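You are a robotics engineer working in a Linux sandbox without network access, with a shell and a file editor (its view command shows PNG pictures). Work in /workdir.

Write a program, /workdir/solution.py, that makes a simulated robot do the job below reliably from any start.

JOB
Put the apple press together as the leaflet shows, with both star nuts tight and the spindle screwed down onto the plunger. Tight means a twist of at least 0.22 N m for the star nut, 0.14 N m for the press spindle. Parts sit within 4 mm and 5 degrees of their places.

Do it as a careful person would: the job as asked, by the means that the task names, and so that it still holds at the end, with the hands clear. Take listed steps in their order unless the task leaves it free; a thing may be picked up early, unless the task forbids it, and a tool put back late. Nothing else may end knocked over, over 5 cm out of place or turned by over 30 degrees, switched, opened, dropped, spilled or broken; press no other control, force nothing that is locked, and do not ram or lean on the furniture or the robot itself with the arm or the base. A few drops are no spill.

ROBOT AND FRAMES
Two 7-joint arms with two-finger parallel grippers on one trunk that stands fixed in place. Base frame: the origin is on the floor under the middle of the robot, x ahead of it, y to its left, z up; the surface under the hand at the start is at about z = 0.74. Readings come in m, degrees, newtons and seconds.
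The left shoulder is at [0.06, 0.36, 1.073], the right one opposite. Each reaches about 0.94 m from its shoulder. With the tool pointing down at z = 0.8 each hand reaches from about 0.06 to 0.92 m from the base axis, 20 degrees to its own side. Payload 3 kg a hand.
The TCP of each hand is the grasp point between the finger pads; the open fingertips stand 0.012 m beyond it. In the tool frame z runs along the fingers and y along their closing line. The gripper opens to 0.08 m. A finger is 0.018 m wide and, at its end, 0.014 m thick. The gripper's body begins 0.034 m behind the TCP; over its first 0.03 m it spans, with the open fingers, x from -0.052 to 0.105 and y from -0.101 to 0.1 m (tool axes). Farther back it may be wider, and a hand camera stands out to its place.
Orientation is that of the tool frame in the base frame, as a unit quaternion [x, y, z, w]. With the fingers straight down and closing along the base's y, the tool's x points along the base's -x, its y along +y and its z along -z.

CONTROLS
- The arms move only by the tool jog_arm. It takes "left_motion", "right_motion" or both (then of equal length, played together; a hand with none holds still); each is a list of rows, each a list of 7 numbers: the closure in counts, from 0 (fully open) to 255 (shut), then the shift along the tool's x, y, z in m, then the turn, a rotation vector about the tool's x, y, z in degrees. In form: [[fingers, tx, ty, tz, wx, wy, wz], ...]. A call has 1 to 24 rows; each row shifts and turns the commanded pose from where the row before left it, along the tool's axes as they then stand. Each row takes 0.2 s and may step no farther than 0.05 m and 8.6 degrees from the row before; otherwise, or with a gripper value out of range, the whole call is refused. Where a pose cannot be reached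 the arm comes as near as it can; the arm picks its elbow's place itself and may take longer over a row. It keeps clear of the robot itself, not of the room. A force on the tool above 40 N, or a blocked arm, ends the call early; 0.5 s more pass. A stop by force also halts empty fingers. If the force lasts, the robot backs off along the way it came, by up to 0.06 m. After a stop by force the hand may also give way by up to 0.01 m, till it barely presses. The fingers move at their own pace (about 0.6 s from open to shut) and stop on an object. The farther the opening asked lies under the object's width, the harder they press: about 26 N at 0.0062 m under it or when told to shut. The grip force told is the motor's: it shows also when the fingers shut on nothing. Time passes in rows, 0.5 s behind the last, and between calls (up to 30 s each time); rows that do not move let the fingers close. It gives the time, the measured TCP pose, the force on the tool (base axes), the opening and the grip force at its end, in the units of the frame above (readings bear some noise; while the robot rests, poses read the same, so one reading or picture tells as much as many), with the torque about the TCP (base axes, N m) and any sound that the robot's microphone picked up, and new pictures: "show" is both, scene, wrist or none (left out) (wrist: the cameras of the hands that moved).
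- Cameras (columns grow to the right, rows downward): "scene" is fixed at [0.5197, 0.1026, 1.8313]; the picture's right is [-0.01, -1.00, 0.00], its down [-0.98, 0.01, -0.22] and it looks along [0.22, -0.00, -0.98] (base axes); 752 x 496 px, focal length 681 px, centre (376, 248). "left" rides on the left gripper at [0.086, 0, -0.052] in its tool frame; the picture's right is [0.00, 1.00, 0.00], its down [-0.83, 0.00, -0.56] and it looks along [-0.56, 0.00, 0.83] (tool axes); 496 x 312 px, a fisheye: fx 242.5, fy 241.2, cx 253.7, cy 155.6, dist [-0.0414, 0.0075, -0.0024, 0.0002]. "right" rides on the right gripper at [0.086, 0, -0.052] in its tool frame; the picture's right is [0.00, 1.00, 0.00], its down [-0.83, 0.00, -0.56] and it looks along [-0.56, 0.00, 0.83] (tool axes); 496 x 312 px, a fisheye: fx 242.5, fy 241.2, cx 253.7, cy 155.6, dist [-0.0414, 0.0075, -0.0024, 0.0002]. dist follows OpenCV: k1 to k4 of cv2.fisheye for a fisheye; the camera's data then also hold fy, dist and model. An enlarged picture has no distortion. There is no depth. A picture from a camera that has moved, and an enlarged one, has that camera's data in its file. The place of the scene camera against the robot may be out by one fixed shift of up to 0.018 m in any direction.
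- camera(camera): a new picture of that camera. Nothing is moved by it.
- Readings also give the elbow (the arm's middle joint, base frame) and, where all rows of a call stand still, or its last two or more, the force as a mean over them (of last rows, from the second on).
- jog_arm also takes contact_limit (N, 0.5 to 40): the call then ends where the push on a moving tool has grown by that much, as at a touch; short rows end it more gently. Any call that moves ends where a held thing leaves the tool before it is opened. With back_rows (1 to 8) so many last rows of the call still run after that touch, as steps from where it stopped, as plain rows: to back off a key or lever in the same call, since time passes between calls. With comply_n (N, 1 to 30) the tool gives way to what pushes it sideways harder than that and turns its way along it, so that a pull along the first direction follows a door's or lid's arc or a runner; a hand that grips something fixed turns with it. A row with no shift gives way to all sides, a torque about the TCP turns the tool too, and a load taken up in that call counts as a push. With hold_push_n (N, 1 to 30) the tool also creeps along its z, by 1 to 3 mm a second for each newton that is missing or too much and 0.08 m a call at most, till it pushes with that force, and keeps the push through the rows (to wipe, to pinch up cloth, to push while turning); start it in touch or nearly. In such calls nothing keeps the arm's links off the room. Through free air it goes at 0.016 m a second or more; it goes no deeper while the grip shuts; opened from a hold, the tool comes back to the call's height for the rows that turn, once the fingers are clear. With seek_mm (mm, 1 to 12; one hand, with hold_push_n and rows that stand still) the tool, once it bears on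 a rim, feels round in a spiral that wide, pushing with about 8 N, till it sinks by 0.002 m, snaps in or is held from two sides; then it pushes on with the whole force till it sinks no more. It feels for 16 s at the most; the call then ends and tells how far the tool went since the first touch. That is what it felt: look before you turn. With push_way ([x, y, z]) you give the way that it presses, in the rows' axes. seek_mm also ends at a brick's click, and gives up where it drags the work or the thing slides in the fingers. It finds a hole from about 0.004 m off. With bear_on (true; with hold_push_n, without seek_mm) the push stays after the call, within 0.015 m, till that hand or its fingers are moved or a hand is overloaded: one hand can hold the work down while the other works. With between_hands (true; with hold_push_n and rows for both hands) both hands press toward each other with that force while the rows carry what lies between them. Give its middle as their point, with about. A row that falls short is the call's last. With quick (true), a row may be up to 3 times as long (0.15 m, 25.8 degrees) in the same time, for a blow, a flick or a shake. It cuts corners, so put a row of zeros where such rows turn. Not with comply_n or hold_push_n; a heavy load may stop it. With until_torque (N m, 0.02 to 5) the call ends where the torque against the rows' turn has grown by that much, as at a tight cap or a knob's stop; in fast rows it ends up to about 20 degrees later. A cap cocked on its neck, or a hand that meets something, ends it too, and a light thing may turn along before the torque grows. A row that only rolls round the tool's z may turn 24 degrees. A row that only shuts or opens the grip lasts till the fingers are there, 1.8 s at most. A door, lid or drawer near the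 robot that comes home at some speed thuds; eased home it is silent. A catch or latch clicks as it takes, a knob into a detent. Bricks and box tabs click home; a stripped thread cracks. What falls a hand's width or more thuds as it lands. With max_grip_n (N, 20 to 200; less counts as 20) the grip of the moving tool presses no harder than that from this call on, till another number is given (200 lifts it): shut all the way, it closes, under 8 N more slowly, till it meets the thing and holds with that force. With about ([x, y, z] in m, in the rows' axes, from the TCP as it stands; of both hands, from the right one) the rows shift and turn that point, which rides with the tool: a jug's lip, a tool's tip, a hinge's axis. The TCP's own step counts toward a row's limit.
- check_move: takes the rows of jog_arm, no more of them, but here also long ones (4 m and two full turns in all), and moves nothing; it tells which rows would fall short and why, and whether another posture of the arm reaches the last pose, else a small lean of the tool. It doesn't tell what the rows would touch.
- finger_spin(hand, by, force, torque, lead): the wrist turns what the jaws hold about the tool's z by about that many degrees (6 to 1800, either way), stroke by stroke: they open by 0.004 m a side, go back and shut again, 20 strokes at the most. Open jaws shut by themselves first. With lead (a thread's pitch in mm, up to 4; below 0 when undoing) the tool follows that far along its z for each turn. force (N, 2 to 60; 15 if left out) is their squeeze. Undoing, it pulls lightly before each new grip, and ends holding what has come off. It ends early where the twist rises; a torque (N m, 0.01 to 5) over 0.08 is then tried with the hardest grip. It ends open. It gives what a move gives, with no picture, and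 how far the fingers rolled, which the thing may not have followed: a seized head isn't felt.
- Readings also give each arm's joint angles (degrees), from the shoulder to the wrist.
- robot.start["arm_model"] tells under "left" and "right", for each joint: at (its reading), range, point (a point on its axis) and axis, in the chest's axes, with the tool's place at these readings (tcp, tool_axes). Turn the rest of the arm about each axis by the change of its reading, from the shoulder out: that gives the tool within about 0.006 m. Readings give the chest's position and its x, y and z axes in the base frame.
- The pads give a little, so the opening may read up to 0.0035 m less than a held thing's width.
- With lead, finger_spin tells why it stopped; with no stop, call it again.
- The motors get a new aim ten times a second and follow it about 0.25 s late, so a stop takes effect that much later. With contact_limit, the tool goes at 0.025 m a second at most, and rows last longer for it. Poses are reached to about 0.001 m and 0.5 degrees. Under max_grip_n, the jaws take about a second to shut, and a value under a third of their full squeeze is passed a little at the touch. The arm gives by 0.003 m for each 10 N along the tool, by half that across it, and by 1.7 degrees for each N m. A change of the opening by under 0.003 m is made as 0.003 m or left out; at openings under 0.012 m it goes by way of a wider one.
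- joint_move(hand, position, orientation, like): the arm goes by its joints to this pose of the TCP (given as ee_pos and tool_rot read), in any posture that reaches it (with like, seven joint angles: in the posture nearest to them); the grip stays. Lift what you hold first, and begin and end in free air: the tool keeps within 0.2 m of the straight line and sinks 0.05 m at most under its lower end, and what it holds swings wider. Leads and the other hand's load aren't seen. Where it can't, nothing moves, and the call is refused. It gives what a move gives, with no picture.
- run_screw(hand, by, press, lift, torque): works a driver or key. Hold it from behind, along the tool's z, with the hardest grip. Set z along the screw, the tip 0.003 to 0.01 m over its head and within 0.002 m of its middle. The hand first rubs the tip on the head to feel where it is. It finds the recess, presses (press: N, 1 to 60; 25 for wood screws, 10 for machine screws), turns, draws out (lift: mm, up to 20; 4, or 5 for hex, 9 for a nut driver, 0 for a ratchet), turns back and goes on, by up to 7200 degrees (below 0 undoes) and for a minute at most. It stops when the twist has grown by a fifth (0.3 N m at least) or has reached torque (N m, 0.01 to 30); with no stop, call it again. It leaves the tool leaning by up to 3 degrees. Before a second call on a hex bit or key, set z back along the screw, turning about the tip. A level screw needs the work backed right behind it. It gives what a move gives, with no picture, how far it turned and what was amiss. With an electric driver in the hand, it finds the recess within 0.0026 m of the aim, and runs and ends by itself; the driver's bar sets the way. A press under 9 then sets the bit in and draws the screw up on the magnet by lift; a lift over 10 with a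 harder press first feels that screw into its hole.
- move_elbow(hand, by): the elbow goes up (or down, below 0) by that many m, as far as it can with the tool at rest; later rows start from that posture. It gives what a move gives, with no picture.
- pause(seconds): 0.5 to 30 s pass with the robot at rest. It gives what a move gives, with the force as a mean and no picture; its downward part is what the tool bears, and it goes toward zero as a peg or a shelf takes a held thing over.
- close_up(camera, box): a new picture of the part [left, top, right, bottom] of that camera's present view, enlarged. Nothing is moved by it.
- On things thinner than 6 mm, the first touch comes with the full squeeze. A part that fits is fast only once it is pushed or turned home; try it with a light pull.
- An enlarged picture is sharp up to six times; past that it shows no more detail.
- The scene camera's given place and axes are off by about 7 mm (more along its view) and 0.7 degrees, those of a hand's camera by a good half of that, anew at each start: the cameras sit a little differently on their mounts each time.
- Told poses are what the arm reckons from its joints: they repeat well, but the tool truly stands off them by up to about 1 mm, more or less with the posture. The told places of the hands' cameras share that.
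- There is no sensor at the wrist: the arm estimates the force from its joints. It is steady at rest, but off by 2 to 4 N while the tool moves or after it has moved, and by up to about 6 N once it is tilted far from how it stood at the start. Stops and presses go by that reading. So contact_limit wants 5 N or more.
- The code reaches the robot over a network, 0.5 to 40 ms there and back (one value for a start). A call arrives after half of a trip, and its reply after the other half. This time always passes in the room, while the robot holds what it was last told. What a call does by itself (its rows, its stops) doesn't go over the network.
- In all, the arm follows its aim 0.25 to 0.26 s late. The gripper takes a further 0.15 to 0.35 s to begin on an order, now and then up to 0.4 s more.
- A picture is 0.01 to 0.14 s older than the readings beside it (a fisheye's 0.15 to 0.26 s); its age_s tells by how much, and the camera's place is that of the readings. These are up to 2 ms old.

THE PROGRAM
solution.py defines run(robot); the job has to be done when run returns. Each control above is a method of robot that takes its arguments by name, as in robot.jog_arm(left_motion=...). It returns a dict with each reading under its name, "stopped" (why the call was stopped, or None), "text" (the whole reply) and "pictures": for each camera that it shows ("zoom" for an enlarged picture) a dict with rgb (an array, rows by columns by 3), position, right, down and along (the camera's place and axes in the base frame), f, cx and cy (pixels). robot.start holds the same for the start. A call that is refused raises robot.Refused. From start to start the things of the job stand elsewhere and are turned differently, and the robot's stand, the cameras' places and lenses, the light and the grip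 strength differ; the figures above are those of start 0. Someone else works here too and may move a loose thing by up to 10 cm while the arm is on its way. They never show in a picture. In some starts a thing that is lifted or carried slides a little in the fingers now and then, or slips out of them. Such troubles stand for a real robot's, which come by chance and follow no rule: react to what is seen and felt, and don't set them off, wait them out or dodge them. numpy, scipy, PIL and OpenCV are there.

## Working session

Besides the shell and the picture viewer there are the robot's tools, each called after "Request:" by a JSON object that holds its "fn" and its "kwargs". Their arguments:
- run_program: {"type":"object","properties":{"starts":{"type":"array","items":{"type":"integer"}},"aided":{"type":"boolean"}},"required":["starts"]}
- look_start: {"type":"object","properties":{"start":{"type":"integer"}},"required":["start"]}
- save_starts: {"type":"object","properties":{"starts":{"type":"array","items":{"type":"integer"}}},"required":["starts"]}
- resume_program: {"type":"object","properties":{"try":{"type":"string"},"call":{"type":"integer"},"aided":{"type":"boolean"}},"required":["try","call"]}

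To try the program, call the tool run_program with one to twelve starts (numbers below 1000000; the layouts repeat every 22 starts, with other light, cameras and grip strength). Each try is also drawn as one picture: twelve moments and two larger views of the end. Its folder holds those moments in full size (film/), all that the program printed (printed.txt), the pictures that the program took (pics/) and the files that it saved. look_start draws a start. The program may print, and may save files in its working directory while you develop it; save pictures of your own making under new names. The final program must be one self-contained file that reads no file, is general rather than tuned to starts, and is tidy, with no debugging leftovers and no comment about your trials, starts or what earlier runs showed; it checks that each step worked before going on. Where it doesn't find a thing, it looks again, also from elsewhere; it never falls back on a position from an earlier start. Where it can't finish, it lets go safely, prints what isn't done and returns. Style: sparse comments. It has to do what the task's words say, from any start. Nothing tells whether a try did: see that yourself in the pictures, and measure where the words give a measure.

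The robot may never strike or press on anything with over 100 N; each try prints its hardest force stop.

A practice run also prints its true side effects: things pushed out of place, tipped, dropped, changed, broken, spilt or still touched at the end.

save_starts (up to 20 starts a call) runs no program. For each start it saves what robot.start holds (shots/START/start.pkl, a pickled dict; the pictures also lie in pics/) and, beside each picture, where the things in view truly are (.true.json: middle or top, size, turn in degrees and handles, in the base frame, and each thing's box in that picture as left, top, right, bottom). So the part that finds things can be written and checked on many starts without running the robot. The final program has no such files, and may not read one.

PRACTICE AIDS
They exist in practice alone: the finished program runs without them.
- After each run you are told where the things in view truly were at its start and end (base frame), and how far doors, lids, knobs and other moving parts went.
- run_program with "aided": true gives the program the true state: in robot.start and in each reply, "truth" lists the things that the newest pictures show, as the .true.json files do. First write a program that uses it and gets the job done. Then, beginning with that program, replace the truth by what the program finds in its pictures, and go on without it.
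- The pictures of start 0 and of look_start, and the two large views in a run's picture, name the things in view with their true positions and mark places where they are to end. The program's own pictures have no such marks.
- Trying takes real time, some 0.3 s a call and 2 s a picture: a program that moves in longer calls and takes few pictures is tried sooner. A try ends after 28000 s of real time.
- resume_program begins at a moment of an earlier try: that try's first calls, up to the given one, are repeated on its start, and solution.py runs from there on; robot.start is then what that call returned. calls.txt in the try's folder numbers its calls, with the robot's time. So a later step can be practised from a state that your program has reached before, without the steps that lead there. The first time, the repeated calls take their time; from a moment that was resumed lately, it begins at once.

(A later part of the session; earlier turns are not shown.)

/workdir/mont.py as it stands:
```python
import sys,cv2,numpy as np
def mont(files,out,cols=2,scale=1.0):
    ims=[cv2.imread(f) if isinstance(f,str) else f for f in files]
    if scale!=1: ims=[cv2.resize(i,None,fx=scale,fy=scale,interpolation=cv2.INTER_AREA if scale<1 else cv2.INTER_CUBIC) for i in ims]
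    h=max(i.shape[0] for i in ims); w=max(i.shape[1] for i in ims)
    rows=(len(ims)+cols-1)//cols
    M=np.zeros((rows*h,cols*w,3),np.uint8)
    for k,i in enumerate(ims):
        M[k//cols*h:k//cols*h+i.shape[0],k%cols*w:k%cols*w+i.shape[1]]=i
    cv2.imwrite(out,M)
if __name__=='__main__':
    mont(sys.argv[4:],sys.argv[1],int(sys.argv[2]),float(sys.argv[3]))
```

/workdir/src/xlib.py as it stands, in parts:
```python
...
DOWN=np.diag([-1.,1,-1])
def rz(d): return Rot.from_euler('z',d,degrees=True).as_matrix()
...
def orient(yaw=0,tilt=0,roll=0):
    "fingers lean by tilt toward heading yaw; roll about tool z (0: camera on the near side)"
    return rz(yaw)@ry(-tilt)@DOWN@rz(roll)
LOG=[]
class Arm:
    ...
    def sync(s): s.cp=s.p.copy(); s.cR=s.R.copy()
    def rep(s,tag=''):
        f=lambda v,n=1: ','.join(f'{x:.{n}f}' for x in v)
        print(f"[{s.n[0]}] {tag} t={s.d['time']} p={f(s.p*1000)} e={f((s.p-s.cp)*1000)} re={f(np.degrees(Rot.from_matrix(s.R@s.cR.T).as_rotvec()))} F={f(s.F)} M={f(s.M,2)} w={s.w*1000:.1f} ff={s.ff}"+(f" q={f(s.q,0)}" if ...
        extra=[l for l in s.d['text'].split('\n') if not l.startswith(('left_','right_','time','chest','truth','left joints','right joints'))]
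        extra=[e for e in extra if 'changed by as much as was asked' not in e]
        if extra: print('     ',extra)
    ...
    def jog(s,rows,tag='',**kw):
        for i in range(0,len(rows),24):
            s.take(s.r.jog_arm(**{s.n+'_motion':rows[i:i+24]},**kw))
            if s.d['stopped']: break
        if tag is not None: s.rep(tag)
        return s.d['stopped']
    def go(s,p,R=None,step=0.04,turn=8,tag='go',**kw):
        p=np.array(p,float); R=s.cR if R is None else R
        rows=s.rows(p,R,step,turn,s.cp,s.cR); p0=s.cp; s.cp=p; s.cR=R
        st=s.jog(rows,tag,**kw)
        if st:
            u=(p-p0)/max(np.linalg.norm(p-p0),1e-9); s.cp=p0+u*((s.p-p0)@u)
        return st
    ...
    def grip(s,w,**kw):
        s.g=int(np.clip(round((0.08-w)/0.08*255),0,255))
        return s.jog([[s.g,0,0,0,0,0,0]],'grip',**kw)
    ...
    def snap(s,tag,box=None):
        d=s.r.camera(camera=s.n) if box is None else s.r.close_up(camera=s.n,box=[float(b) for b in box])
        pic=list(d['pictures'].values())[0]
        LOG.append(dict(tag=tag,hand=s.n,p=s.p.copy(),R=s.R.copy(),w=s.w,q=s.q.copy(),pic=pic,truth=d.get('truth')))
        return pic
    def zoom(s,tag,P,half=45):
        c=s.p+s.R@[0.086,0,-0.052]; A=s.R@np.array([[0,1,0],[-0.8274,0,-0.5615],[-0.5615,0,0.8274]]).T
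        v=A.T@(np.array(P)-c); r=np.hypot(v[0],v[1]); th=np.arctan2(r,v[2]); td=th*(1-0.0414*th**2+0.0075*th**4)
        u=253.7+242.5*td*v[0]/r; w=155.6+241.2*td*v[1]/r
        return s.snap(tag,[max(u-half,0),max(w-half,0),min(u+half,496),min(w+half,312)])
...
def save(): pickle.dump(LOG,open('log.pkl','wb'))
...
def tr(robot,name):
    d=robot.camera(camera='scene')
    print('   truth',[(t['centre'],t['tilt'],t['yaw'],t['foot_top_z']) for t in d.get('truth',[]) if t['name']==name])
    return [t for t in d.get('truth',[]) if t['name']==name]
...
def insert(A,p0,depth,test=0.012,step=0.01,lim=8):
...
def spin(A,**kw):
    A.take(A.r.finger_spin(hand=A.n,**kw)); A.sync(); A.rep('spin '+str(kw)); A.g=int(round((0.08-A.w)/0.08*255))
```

View /workdir/v/a.png

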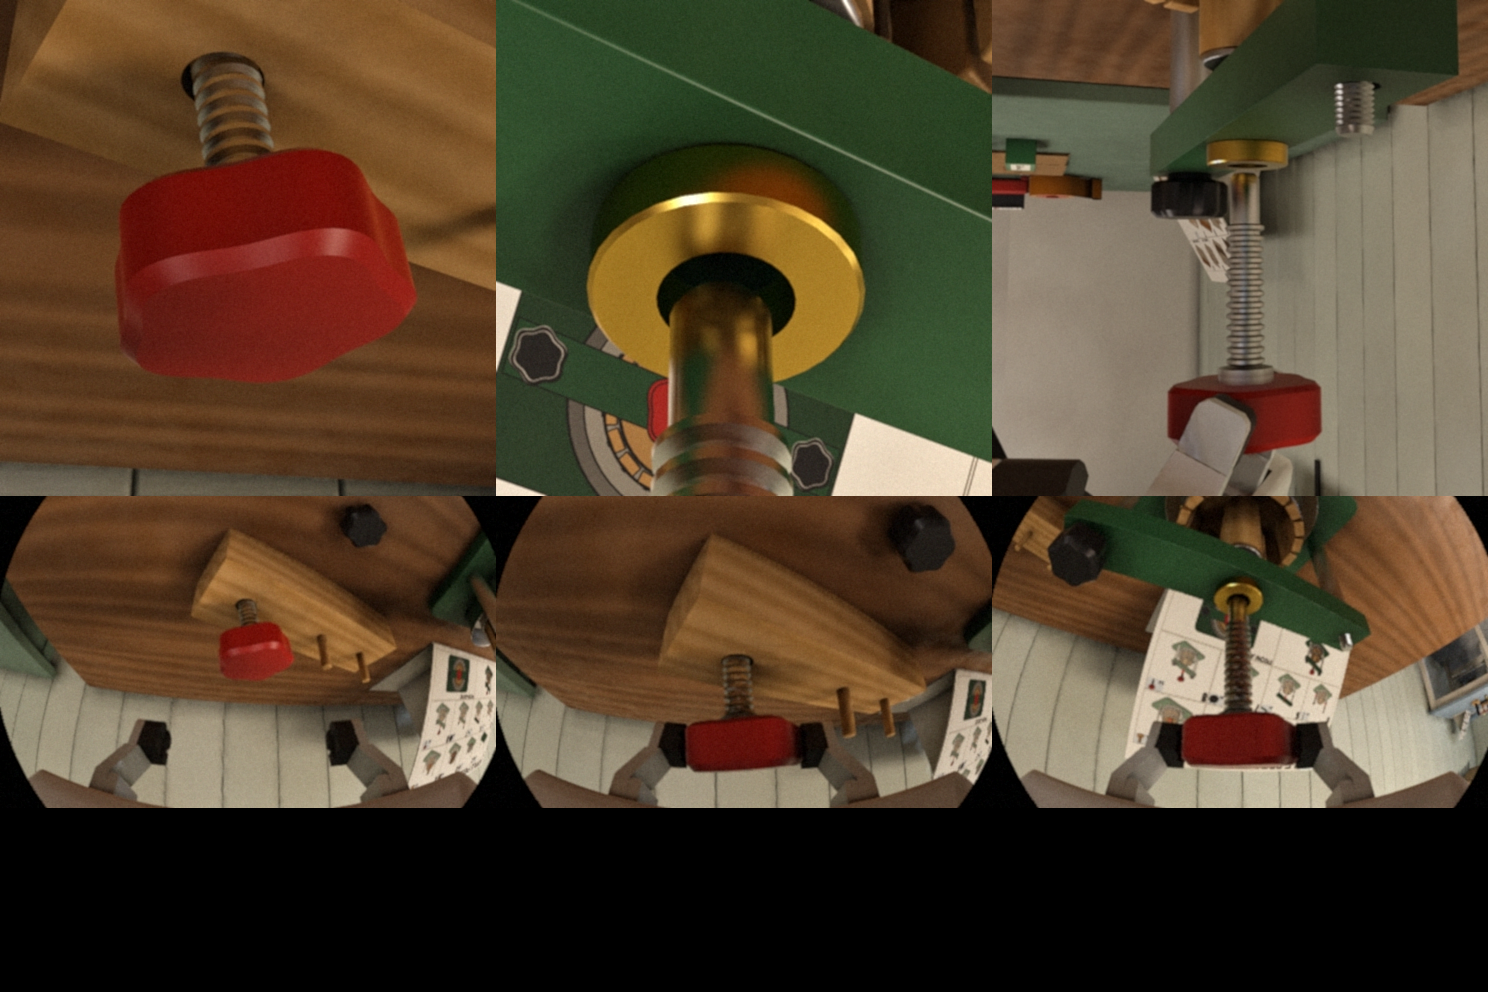

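```bash
cd /workdir; cat > src/e8.py <<'E'
def run(robot):
    L=Arm(robot,'left'); R=Arm(robot,'right')
    R.cR=orient(30,25,0)
    R.go([0.7705,0.111,0.95],step=0.004,contact_limit=6); tr(robot,'press spindle'); L.zoom('obs',[0.77,0.11,0.95],70)
    R.grip(0.08); tr(robot,'press spindle'); L.zoom('obs',[0.77,0.11,0.95],70)
    R.go(R.cp-R.cR[:,2]*0.06); R.go([0.68,-0.17,1.04]); R.go([0.68,-0.15,0.98],orient(60,55,0))
    t=tr(robot,'press spindle')[0]
    c=np.array([0.771,0.111,t['foot_top_z'][1]-0.009])
    L.g=0; L.go([0.7,0.25,1.06],orient(-20)); L.go(c+[0,0,0.05]); L.go(c,step=0.01,contact_limit=6)
    spin(L,by=360,lead=3,force=20); R.zoom('obs',[0.77,0.11,0.94],50); tr(robot,'press spindle')
    for i in range(6):
        spin(L,by=720,lead=3,force=20,torque=0.25); R.zoom('obs',[0.77,0.11,0.94],50); tr(robot,'press spindle')
        if L.d['stopped']: break
    L.grip(0)
    for d in [2]*12+[-2]*3:
        L.jog([[255,0,0,0,0,0,d]],None); 
        y=[t['yaw'] for t in robot.camera(camera='right')['truth'] if t['name']=='press spindle']
        print(d,'roll',round(np.degrees(np.arctan2(L.R[1,0],L.R[0,0])),2),'M',L.M[2],L.w,y,[l for l in L.d['text'].split('\n') if 'heard' in l])
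    L.sync(); L.grip(0.08); L.go(L.cp+[0,0,0.06]); R.zoom('obs',[0.77,0.11,0.90],40)
    save()
E
cat src/xlib.py src/e8.py > solution.py
```

```text
(no output)
```

Request:
{"fn": "resume_program", "kwargs": {"try": "017_start2", "call": 391, "aided": true}}

```text
start 2: the program ran to its end; ended at 596 s after 53 calls; force stops 1, the hardest at 40 N; side effects: none; picture: runs/018_start2/film.png
truly, at the start (base frame, m): juice dish middle [0.678, 0.337, 0.755], turned -89.0 degrees; slatted cage middle [0.779, 0.521, 0.782], turned -69.0 degrees; press plunger middle [0.841, 0.362, 0.798], turned -70.0 degrees; spacer tube middle [0.91, -0.096, 0.851], turned -111.0 degrees; spacer tube middle [0.887, -0.156, 0.851], turned -111.0 degrees; cross beam middle [0.62, -0.11, 0.755], turned -91.0 degrees; star nut middle [0.775, -0.155, 0.751], turned -91.0 degrees; star nut middle [0.689, -0.144, 0.751], turned -56.0 degrees; press spindle middle [0.856, -0.236, 0.792], turned -111.0 degrees; peg block middle [0.883, -0.166, 0.78], turned -111.0 degrees; apple press base middle [0.77, 0.11, 0.832], turned -90.0 degrees
truly, at the end (base frame, m): juice dish middle [0.77, 0.111, 0.772], turned -88.0 degrees; slatted cage middle [0.77, 0.11, 0.803], turned -68.0 degrees; press plunger middle [0.769, 0.111, 0.824], turned -71.0 degrees; spacer tube middle [0.77, 0.213, 0.823], turned -110.0 degrees; spacer tube middle [0.77, 0.007, 0.823], turned -112.0 degrees; cross beam middle [0.771, 0.111, 0.905], turned -90.0 degrees; star nut middle [0.775, -0.155, 0.751], turned -91.0 degrees; star nut middle [0.77, 0.007, 0.923], turned -82.0 degrees; press spindle middle [0.911, 0.145, 0.782], turned 53.0 degrees; apple press base middle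 [0.77, 0.11, 0.832], turned -90.0 degrees; peg block middle [0.882, -0.166, 0.78], turned -111.0 degrees; leaflet middle [1.031, 0.283, 0.873], turned -93.0 degrees
 [([0.911, 0.145, 0.782], 113, 53.0, [0.729, 0.835])]
[l] go t=573.3 p=699.8,250.2,1059.8 e=-0.2,0.2,-0.2 re=0.3,-0.3,-0.0 F=0.6,-1.3,-0.6 M=-0.05,0.24,0.00 w=79.6 ff=0.0 q=26,19,-18,96,6,66,-14
[l] go t=575.2 p=753.1,146.1,923.4 e=-17.9,35.1,47.4 re=0.2,0.1,0.2 F=0.0,-0.6,0.6 M=-0.10,0.11,-0.15 w=79.4 ff=0.1 q=27,41,-13,81,10,59,-8 STOP
      ['stops so far: 1, the hardest at 40 N', 'stopped in row 7 (left hand): the force on the tool passed its limit at 40 N (the readings are from after the stop); the commanded pose is now the measured one']
[l] go t=576.2 p=753.0,146.4,923.4 e=-18.0,35.4,97.4 re=0.2,0.1,0.1 F=1.2,-0.9,0.3 M=-0.10,0.00,-0.08 w=79.6 ff=0.1 q=27,41,-13,81,10,59,-8 STOP
      ['stops so far: 1, the hardest at 40 N']
[l] spin {'by': 360, 'lead': 3, 'force': 20} t=578.8 p=752.0,147.3,923.8 e=0.0,0.0,0.0 re=0.0,0.0,0.0 F=1.5,-0.2,-1.7 M=-0.08,0.13,0.14 w=0.0 ff=17.5 STOP
      ['stops so far: 1, the hardest at 40 N', 'fingers rolled: 0.0', 'strokes: 0', 'stopped: the jaws are shut, and hold nothing']
   truth [([0.911, 0.145, 0.782], 113, 53.0, [0.729, 0.835])]
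[l] spin {'by': 720, 'lead': 3, 'force': 20, 'torque': 0.25} t=580.9 p=752.0,147.4,923.8 e=0.0,0.0,0.0 re=0.0,0.0,0.0 F=1.6,-0.2,-1.5 M=-0.07,0.12,0.13 w=0.0 ff=17.8 STOP
      ['stops so far: 1, the hardest at 40 N', 'fingers rolled: 0.0', 'strokes: 0', 'stopped: the jaws are shut, and hold nothing']
   truth [([0.911, 0.145, 0.782], 113, 53.0, [0.729, 0.835])]
[l] grip t=581.7 p=752.0,147.3,923.8 e=0.0,-0.1,0.0 re=0.0,0.0,0.0 F=1.5,-0.1,-1.4 M=-0.08,0.13,0.14 w=0.0 ff=17.2
      ['stops so far: 1, the hardest at 40 N']
2 roll 157.85 M -0.09 0.0 [53.0] []
2 roll 156.1 M -0.04 0.0 [53.0] []
2 roll 153.99 M -0.1 0.0 [53.0] []
2 roll 151.87 M -0.13 0.0 [53.0] []
2 roll 149.98 M -0.08 0.0 [53.0] []
2 roll 147.84 M 0.09 0.0 [53.0] []
2 roll 145.92 M -0.08 0.0 [53.0] []
2 roll 144.0 M -0.05 0.0 [53.0] []
2 roll 141.97 M 0.05 0.0 [53.0] []
2 roll 139.87 M -0.04 0.0 [53.0] []
2 roll 138.06 M 0.05 0.0 [53.0] []
2 roll 135.69 M -0.02 0.0 [53.0] []
-2 roll 137.8 M 0.04 0.0 [53.0] []
-2 roll 140.01 M 0.01 0.0 [53.0] []
-2 roll 141.93 M -0.16 0.0 [53.0] []
[l] grip t=594.8 p=752.6,146.4,924.0 e=0.0,-0.1,-0.1 re=0.0,0.0,0.0 F=-0.4,0.3,-0.9 M=-0.09,-0.04,-0.14 w=80.0 ff=0.1
      ['stops so far: 1, the hardest at 40 N']
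[l] go t=595.9 p=752.9,147.0,984.0 e=0.3,0.5,-0.1 re=0.0,0.0,0.0 F=0.8,0.3,-0.2 M=-0.03,0.19,-0.07 w=80.0 ff=0.0 q=24,37,-9,78,6,65,-24
      ['stops so far: 1, the hardest at 40 N']
```

```bash
cd /workdir; head -8 runs/018_start2/printed.txt | cut -c1-170;  P=runs/018_start2/pics;  python3 mont.py v/a.png 2 0.8 $(ls $P/*zoom.png| sort | head -3)
```

```text
[r] go t=564.8 p=769.9,112.0,1005.9 e=-0.6,1.0,55.9 re=-0.0,-0.2,-0.1 F=-0.9,0.4,0.4 M=0.03,0.10,0.11 w=53.6 ff=21.5 q=52,55,-31,59,30,48,-8 STOP
   truth [([0.77, 0.109, 0.967], 4, -88.0, [0.918, 1.017])]
[r] grip t=566.0 p=769.9,112.0,1005.8 e=-0.1,0.5,-0.1 re=-0.0,-0.2,-0.1 F=-0.8,0.4,0.3 M=0.02,0.10,0.12 w=79.6 ff=0.1
      ['heard: thud']
   truth [([0.912, 0.161, 0.786], 111, 40.0, [0.737, 0.836])]
[r] go t=567.1 p=747.8,99.3,1060.1 e=-0.3,0.5,-0.2 re=-0.0,-0.2,-0.1 F=0.7,-0.2,0.6 M=-0.02,0.23,0.22 w=79.6 ff=0.1 q=55,46,-33,67,27,49,-8
[r] go t=569.1 p=679.3,-169.0,1039.4 e=-0.7,1.0,-0.6 re=0.2,0.0,0.3 F=0.1,0.1,0.1 M=-0.04,0.26,0.10 w=79.6 ff=0.0 q=54,12,-38,119,26,29,-33
[r] go t=570.8 p=680.2,-148.8,979.8 e=0.2,1.2,-0.2 re=-0.1,0.0,0.2 F=1.4,0.3,1.3 M=-0.14,0.18,0.14 w=79.6 ff=0.1 q=33,18,-20,119,94,41,-121
```

View /workdir/v/a.png

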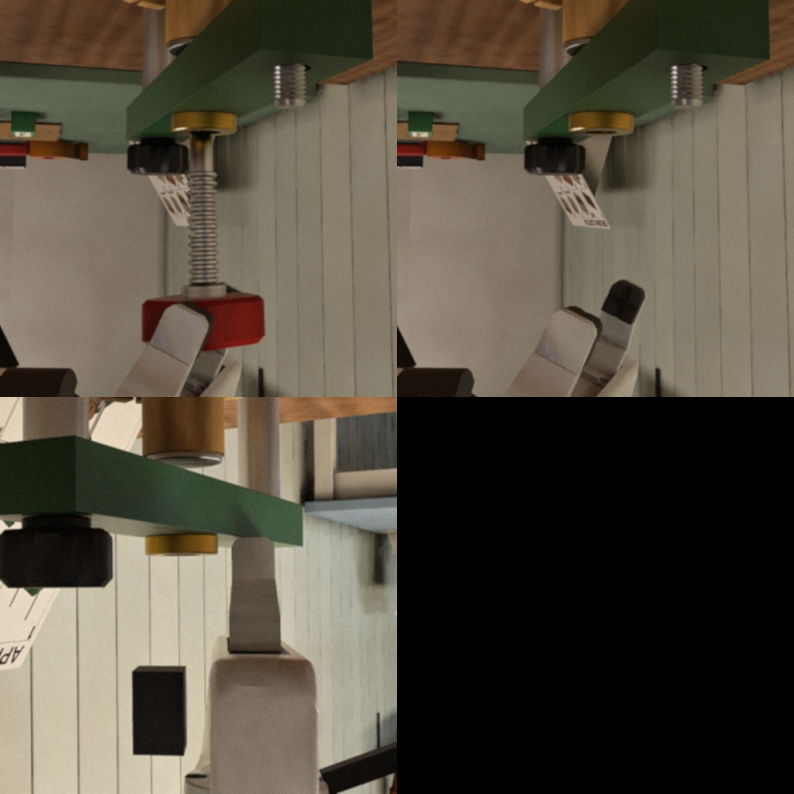

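```bash
cd /workdir; python3 - <<'E'
s=open('src/e8.py').read()
s=s.replace("""    R.go([0.7705,0.111,0.95],step=0.004,contact_limit=6); tr(robot,'press spindle');""","""    t=tr(robot,'press spindle')[0]
    insert(R,np.array([0.7700,0.1145,1.012]),0.06,test=0.015,step=0.004,lim=6); tr(robot,'press spindle');""")
open('src/e8.py','w').write(s)
E
cat src/xlib.py src/e8.py > solution.py
```

```text
(no output)
```

Request:
{"fn": "resume_program", "kwargs": {"try": "017_start2", "call": 391, "aided": true}}

```text
start 2: the program ran to its end; ended at 750 s after 62 calls; force stops 0; side effects: none; picture: runs/019_start2/film.png
truly, at the start (base frame, m): juice dish middle [0.678, 0.337, 0.755], turned -89.0 degrees; slatted cage middle [0.779, 0.521, 0.782], turned -69.0 degrees; press plunger middle [0.841, 0.362, 0.798], turned -70.0 degrees; spacer tube middle [0.91, -0.096, 0.851], turned -111.0 degrees; spacer tube middle [0.887, -0.156, 0.851], turned -111.0 degrees; cross beam middle [0.62, -0.11, 0.755], turned -91.0 degrees; star nut middle [0.775, -0.155, 0.751], turned -91.0 degrees; star nut middle [0.689, -0.144, 0.751], turned -56.0 degrees; press spindle middle [0.856, -0.236, 0.792], turned -111.0 degrees; peg block middle [0.883, -0.166, 0.78], turned -111.0 degrees; apple press base middle [0.77, 0.11, 0.832], turned -90.0 degrees
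truly, at the end (base frame, m): juice dish middle [0.77, 0.111, 0.772], turned -88.0 degrees; slatted cage middle [0.77, 0.11, 0.803], turned -68.0 degrees; press plunger middle [0.769, 0.111, 0.824], turned -71.0 degrees; spacer tube middle [0.77, 0.213, 0.823], turned -110.0 degrees; spacer tube middle [0.77, 0.007, 0.823], turned -112.0 degrees; cross beam middle [0.771, 0.111, 0.905], turned -90.0 degrees; star nut middle [0.775, -0.155, 0.751], turned -91.0 degrees; star nut middle [0.77, 0.007, 0.923], turned -82.0 degrees; press spindle middle [0.771, 0.111, 0.93], turned -82.0 degrees; apple press base middle [0.77, 0.11, 0.832], turned -90.0 degrees; peg block middle [0.882, -0.166, 0.78], turned -111.0 degrees; leaflet middle [1.027, 0.284, 0.873], turned -94.0 degrees
9])]
[l] go t=577.0 p=699.9,250.1,1060.1 e=-0.1,0.1,0.1 re=0.2,-0.3,-0.2 F=1.2,-1.1,-0.9 M=0.10,0.17,-0.01 w=79.6 ff=0.0 q=26,19,-18,96,6,66,-14
[l] go t=578.4 p=770.6,110.8,1030.6 e=-0.4,-0.2,0.6 re=-0.1,0.1,-0.0 F=1.1,0.1,-0.7 M=0.07,0.20,0.11 w=79.6 ff=0.0 q=27,43,-13,62,9,76,-5
[l] go t=580.9 p=770.9,110.8,980.1 e=-0.1,-0.2,0.1 re=-0.2,0.0,-0.0 F=0.3,-0.6,0.8 M=0.05,-0.03,0.05 w=79.6 ff=0.0 q=27,44,-12,67,9,70,-5
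[l] spin {'by': 360, 'lead': 3, 'force': 20} t=600.3 p=770.1,110.6,978.1 e=0.0,0.0,0.0 re=0.0,0.0,0.0 F=0.8,-0.3,-0.5 M=0.11,0.15,0.01 w=66.7 ff=0.0
      ['fingers rolled: 360.0', 'strokes: 3']
   truth [([0.771, 0.111, 0.939], 0, -87.0, [0.892, 0.987])]
[l] spin {'by': 720, 'lead': 3, 'force': 20, 'torque': 0.25} t=649.5 p=771.3,110.6,976.0 e=0.0,0.0,0.0 re=0.0,0.0,0.0 F=0.2,-0.8,-1.4 M=-0.05,0.14,-0.01 w=66.7 ff=0.0
      ['fingers rolled: 720.0', 'strokes: 5']
   truth [([0.771, 0.111, 0.936], 0, -88.0, [0.888, 0.983])]
[l] spin {'by': 720, 'lead': 3, 'force': 20, 'torque': 0.25} t=699.0 p=771.1,109.4,973.3 e=0.0,0.0,0.0 re=0.0,0.0,0.0 F=1.5,-1.2,-1.8 M=0.06,0.17,0.03 w=66.5 ff=0.1
      ['fingers rolled: 720.0', 'strokes: 5']
   truth [([0.771, 0.111, 0.932], 0, -89.0, [0.884, 0.98])]
[l] spin {'by': 720, 'lead': 3, 'force': 20, 'torque': 0.25} t=734.4 p=770.7,110.4,972.2 e=0.0,0.0,0.0 re=0.0,0.0,0.0 F=0.7,-0.6,-0.1 M=-0.02,0.31,-0.08 w=66.7 ff=0.0 STOP
      ['fingers rolled: 332.0', 'strokes: 4', 'stopped: the twist at the wrist rose to the torque asked for']
   truth [([0.771, 0.111, 0.93], 0, -86.0, [0.882, 0.978])]
[l] grip t=736.4 p=770.7,110.4,972.2 e=0.0,0.0,0.0 re=0.0,0.0,0.0 F=0.8,-0.4,-0.1 M=-0.01,0.34,-0.07 w=52.7 ff=21.8
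2 roll 28.85 M 0.39 0.0527 [-87.0] []
2 roll 26.6 M 0.42 0.0524 [-87.0] []
2 roll 24.71 M 0.37 0.0522 [-87.0] []
2 roll 22.26 M 0.14 0.052 [-87.0] []
2 roll 20.51 M 0.08 0.0515 [-87.0] []
2 roll 18.64 M 0.3 0.0513 [-87.0] []
2 roll 17.38 M 0.78 0.0513 [-87.0] []
2 roll 15.17 M 0.83 0.0517 [-87.0] []
2 roll 13.55 M 0.79 0.0522 [-87.0] []
2 roll 11.14 M 0.64 0.0524 [-87.0] []
2 roll 9.06 M 0.56 0.0527 [-87.0] []
2 roll 7.0 M 0.67 0.0529 [-87.0] []
-2 roll 7.45 M -0.26 0.0527 [-86.0] []
-2 roll 9.4 M -0.36 0.0527 [-84.0] []
-2 roll 11.48 M -0.24 0.0527 [-82.0] []
[l] grip t=749.0 p=770.3,110.2,972.5 e=0.0,0.0,0.1 re=0.0,0.0,0.5 F=1.0,-0.2,-1.3 M=-0.13,0.16,0.12 w=79.8 ff=0.1
[l] go t=750.0 p=770.1,110.1,1031.6 e=-0.2,-0.1,-0.8 re=0.0,0.0,0.5 F=1.3,0.3,-1.5 M=0.10,0.14,0.09 w=79.8 ff=0.1 q=4,44,26,62,-19,77,-141
```

```bash
cd /workdir; cat >> src/xlib.py <<'E'
SH={'left':np.array([0.06,0.36,1.073]),'right':np.array([0.06,-0.36,1.073])}
def swing(z):
    ax=np.cross([0,0,-1.],z); s=np.linalg.norm(ax)
    return Rot.from_rotvec(ax/max(s,1e-12)*np.arctan2(s,-z[2])).as_matrix()
def psi_of(n,p,R):
    M=DOWN.T@swing(R[:,2]).T@R; psi=np.degrees(np.arctan2(M[1,0],M[0,0]))
    az=np.degrees(np.arctan2(p[1]-SH[n][1],p[0]-SH[n][0])); mid=(45 if n=='left' else -45)-az
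    return (psi-mid+180)%360-180+mid
def fly(A,p,R,tag='go',step=0.04):
    p=np.array(p,float); a=psi_of(A.n,A.cp,A.cR); b=psi_of(A.n,p,R)
    s0=Rot.from_matrix(swing(A.cR[:,2])).as_rotvec(); s1=Rot.from_matrix(swing(R[:,2])).as_rotvec()
    n=int(max(1,np.ceil(np.linalg.norm(p-A.cp)/step),np.ceil((abs(a-b)+np.degrees(np.linalg.norm(s1-s0)))/8)))
    rows=[]; q,Q=A.cp,A.cR
    for i in range(1,n+1):
        t=i/n; pi=A.cp+(p-A.cp)*t; Ri=Rot.from_rotvec(s0+(s1-s0)*t).as_matrix()@DOWN@rz(a+(b-a)*t)
        rows.append([A.g]+[float(v) for v in (*(Q.T@(pi-q)),*np.degrees(Rot.from_matrix(Q.T@Ri).as_rotvec()))]); q,Q=pi,Ri
    rows.append([A.g,0,0,0,0,0,0])
    A.cp,A.cR=p,R
    return A.jog(rows,tag)
def aim(T,d,R):
    return np.array(T)-R@(np.array([0.086,0,-0.052])+d*np.array([-0.5615,0,0.8274]))
E
cat > src/e9.py <<'E'
import json
def now(A,name,near):
    c=[t for t in A.d.get('truth',[]) if t['name']==name]
    return min(c,key=lambda t:np.linalg.norm(np.array(t['centre'])-near)) if c else None
def carry(A,name,c,Rg,g,w,path):
    A.g=int((0.08-w)/0.08*255)
    fly(A,[min(c[0]+g[0],0.8),c[1]+g[1],1.02],Rg,None)
    A.go(c+g-Rg[:,2]*0.07,tag=None); A.snap(name+' pre'); 
    t=[t for t in LOG[-1]['truth'] if t['name']==name]
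    t=min(t,key=lambda t:np.linalg.norm(np.array(t['centre'])[:2]-c[:2])); c2=np.array(t['centre'][:2]+[0.74])
    if np.linalg.norm(c2-c)>0.003: print('MOVED',name,c,c2,t); c=c2;  A.go(c+g-Rg[:,2]*0.07,tag=None)
    A.zoom(name+' pre',t['centre'],90)
    if A.go(c+g,step=0.01,contact_limit=8,tag=None): print('BLOCKED',name,now(A,name,c)); A.go([min(c[0]+g[0],0.8),c[1]+g[1],1.02],tag=None); return
    t=now(A,name,t['centre']); 
    if np.linalg.norm(np.array(t['centre'])[:2]-c[:2])>0.003: print('MOVED LATE',name,c,t)
    A.jog([[255,0,0,0,0,0,0]],None); A.g=255; t0=now(A,name,t['centre']); off=np.array(t0['centre'])-A.p; last=np.zeros(3); lt=t0['tilt']; T0=A.d['time']; w0=A.w; ff=A.ff
    pts=[c+g+[0,0,0.06]]+[np.array(p) for p in path]; pts=pts+[None]*3+pts[::-1]
    for k,p in enumerate(pts):
        if p is None: A.jog([[255,0,0,0,0,0,0.]]*5,None)
        else: A.go(p,tag=None,step=0.01 if k==0 else 0.04)
        t=now(A,name,A.p+off); e=np.array(t['centre'])-A.p-off
        if np.linalg.norm(e-last)>0.003 or abs(t['tilt']-lt)>2 or A.d['stopped']:
            print('SLIP',name,'leg',k,'dt %.1f'%(A.d['time']-T0),(e*1000).round(0),'tilt',t['tilt'],'yaw',t['yaw']-t0['yaw'],'w',w0,A.w,'p',A.p,A.d['stopped'],[l for l in A.d['text'].split('\n') if 'heard' in l]); last=e; lt=t['tilt']; A.snap(name+' slip')
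            if np.linalg.norm(e)>0.05 or A.w<0.002:
                A.sync(); A.go([A.p[0],A.p[1],1.05],tag=None); A.snap('dropped'); print('   ends',now(A,name,t['centre'])); return
        if k==len(path): A.snap(name+' held')
    A.go(c+g-last*[1,1,1]-[0,0,0.003],step=0.005,contact_limit=6,tag=None)
    A.g=int((0.08-w)/0.08*255); A.jog([[A.g,0,0,0,0,0,0]],None)
    A.go(A.cp-Rg[:,2]*0.05,tag=None); A.go([min(A.cp[0],0.8),A.cp[1],1.02],tag=None)
    print('ok',name,'ff',ff,'w',w0)
def run(robot):
    L=Arm(robot,'left'); R=Arm(robot,'right')
    fly(L,[0.58,0.36,1.14],orient(),None); fly(R,[0.58,-0.17,1.14],orient(),None)
    for A in (L,R): A.snap('survey'); A.snap('surveyz',[103,5,403,305])
    T=LOG[0]['truth']+LOG[2]['truth']
    b=[0.77,0.11,0.79]
    fly(R,[0.55,-0.4,1.08],orient(),None)
    for d,o in ((0.34,(0,0,0)),(0.34,(-90,0,0)),(0.3,(0,34,180)),(0.34,(45,5,0)),(0.36,(-25,20,0))):
        fly(L,aim(b,d,orient(*o)),orient(*o),None); L.snap('cal'); L.snap('calz',[118,20,388,290])
        if np.linalg.norm(L.p-L.cp)>0.003: L.rep('go')
    fly(L,[0.55,0.45,1.08],orient(),None)
    for d,o in ((0.34,(30,0,0)),(0.35,(85,10,0)),(0.3,(35,34,180)),(0.34,(-15,10,0)),(0.38,(40,22,0))):
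        fly(R,aim(b,d,orient(*o)),orient(*o),None); R.snap('cal'); R.snap('calz',[118,20,388,290])
        if np.linalg.norm(R.p-R.cp)>0.003: R.rep('go')
    fly(R,[0.55,-0.4,1.08],orient(),None)
    def pos(n,k=0):
        u=[]
        for t in T:
            if t['name']==n and t['centre'] not in [x['centre'] for x in u]: u.append(t)
        t=sorted(u,key=lambda t:t['centre'][0])[k]; return np.array(t['centre'][:2]+[0.74]),t['yaw']
    c,_=pos('juice dish'); carry(L,'juice dish',c,orient(0,20,90),np.array([-0.0765,0,0.023]),0.033,[[0.57,0.25,0.83],[0.57,0.11,0.83],[0.693,0.11,0.83]])
    c,_=pos('slatted cage'); carry(L,'slatted cage',c,orient(0,0,90),np.array([-0.0505,0,0.072]),0.036,[[0.6,0.5,0.88],[0.6,0.11,0.88],[0.72,0.11,0.88]])
    c,_=pos('press plunger'); carry(L,'press plunger',c,orient(0,10,0),np.array([0,0,0.097]),0.07,[[c[0]-0.03,c[1],0.97],[0.68,0.3,0.97],[0.68,0.11,0.97],[0.77,0.11,0.97]])
    fly(L,[0.55,0.45,1.08],orient(),None)
    c,y=pos('cross beam'); carry(R,'cross beam',c,orient(y+180),np.array([0,0,0.0145]),0.06,[[0.62,-0.05,0.97],[0.7,0.0,0.97],[0.7,0.05,0.96]])
    c,y=pos('star nut'); carry(R,'star nut',c,orient(0),np.array([0,0,0.0145]),0.056,[[c[0],c[1],0.97],[0.7,0.0,0.97],[0.75,0.0,0.96]])
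    c,y=pos('spacer tube'); carry(R,'spacer tube',c,orient(y+90,50),np.array([0,0,0.16]),0.045,[[c[0]-0.02,c[1],1.06],[0.77,0.0,1.06]])
    c,y=pos('press spindle'); carry(R,'press spindle',c,orient(y+90,30),np.array([0,0,0.09]),0.08,[[c[0]-0.02,c[1],1.04],[0.77,0.1,1.04]])
    save()
E
cat src/xlib.py src/e9.py > solution.py
```

```text
(no output)
```

Request:
{"fn": "run_program", "kwargs": {"starts": [1], "aided": true}}

```text
start 1: the program ran to its end; ended at 275 s after 194 calls; force stops 0; side effects: none; picture: runs/020_start1/film.png
truly, at the start (base frame, m): juice dish middle [0.618, 0.375, 0.755], turned -88.0 degrees; slatted cage middle [0.732, 0.541, 0.782], turned -98.0 degrees; press plunger middle [0.806, 0.402, 0.798], turned -84.0 degrees; spacer tube middle [0.881, -0.116, 0.851], turned -104.0 degrees; spacer tube middle [0.865, -0.179, 0.851], turned -104.0 degrees; cross beam middle [0.609, -0.123, 0.755], turned -113.0 degrees; star nut middle [0.712, -0.129, 0.751], turned -100.0 degrees; star nut middle [0.745, -0.236, 0.751], turned -57.0 degrees; press spindle middle [0.844, -0.262, 0.792], turned -104.0 degrees; apple press base middle [0.77, 0.11, 0.832], turned -90.0 degrees
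truly, at the end (base frame, m): juice dish middle [0.616, 0.375, 0.755], turned -89.0 degrees; slatted cage middle [0.731, 0.54, 0.782], turned -99.0 degrees; press plunger middle [0.807, 0.401, 0.798], turned -84.0 degrees; spacer tube middle [0.881, -0.116, 0.851], turned -104.0 degrees; spacer tube middle [0.864, -0.179, 0.851], turned -103.0 degrees; cross beam middle [0.61, -0.124, 0.755], turned -113.0 degrees; star nut middle [0.713, -0.127, 0.751], turned -101.0 degrees; star nut middle [0.745, -0.236, 0.751], turned -57.0 degrees; press spindle middle [0.847, -0.261, 0.792], turned -104.0 degrees; peg block middle [0.863, -0.189, 0.78], turned -104.0 degrees
ok juice dish ff 37.0 w 0.0045
ok slatted cage ff 36.8 w 0.0089
ok press plunger ff 37.2 w 0.0334
ok cross beam ff 36.8 w 0.036
ok star nut ff 37.2 w 0.0349
ok spacer tube ff 37.4 w 0.0207
ok press spindle ff 36.8 w 0.0528
```

```bash
cd /workdir; cat > showlog.py <<'E'
import sys,pickle,cv2,re
from mont import mont
def load(run): return pickle.load(open(f'/workdir/runs/{run}/log.pkl','rb'))
if __name__=='__main__':
    L=load(sys.argv[1]); ims=[l['pic']['rgb'][...,::-1].copy() for l in L if re.fullmatch(sys.argv[2],l['tag'])]
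    mont(ims,'v/a.png',int(sys.argv[3]),float(sys.argv[4]))
E
python3 showlog.py 020_start1 'surveyz|calz' 4 0.75
```

```text
(no output)
```

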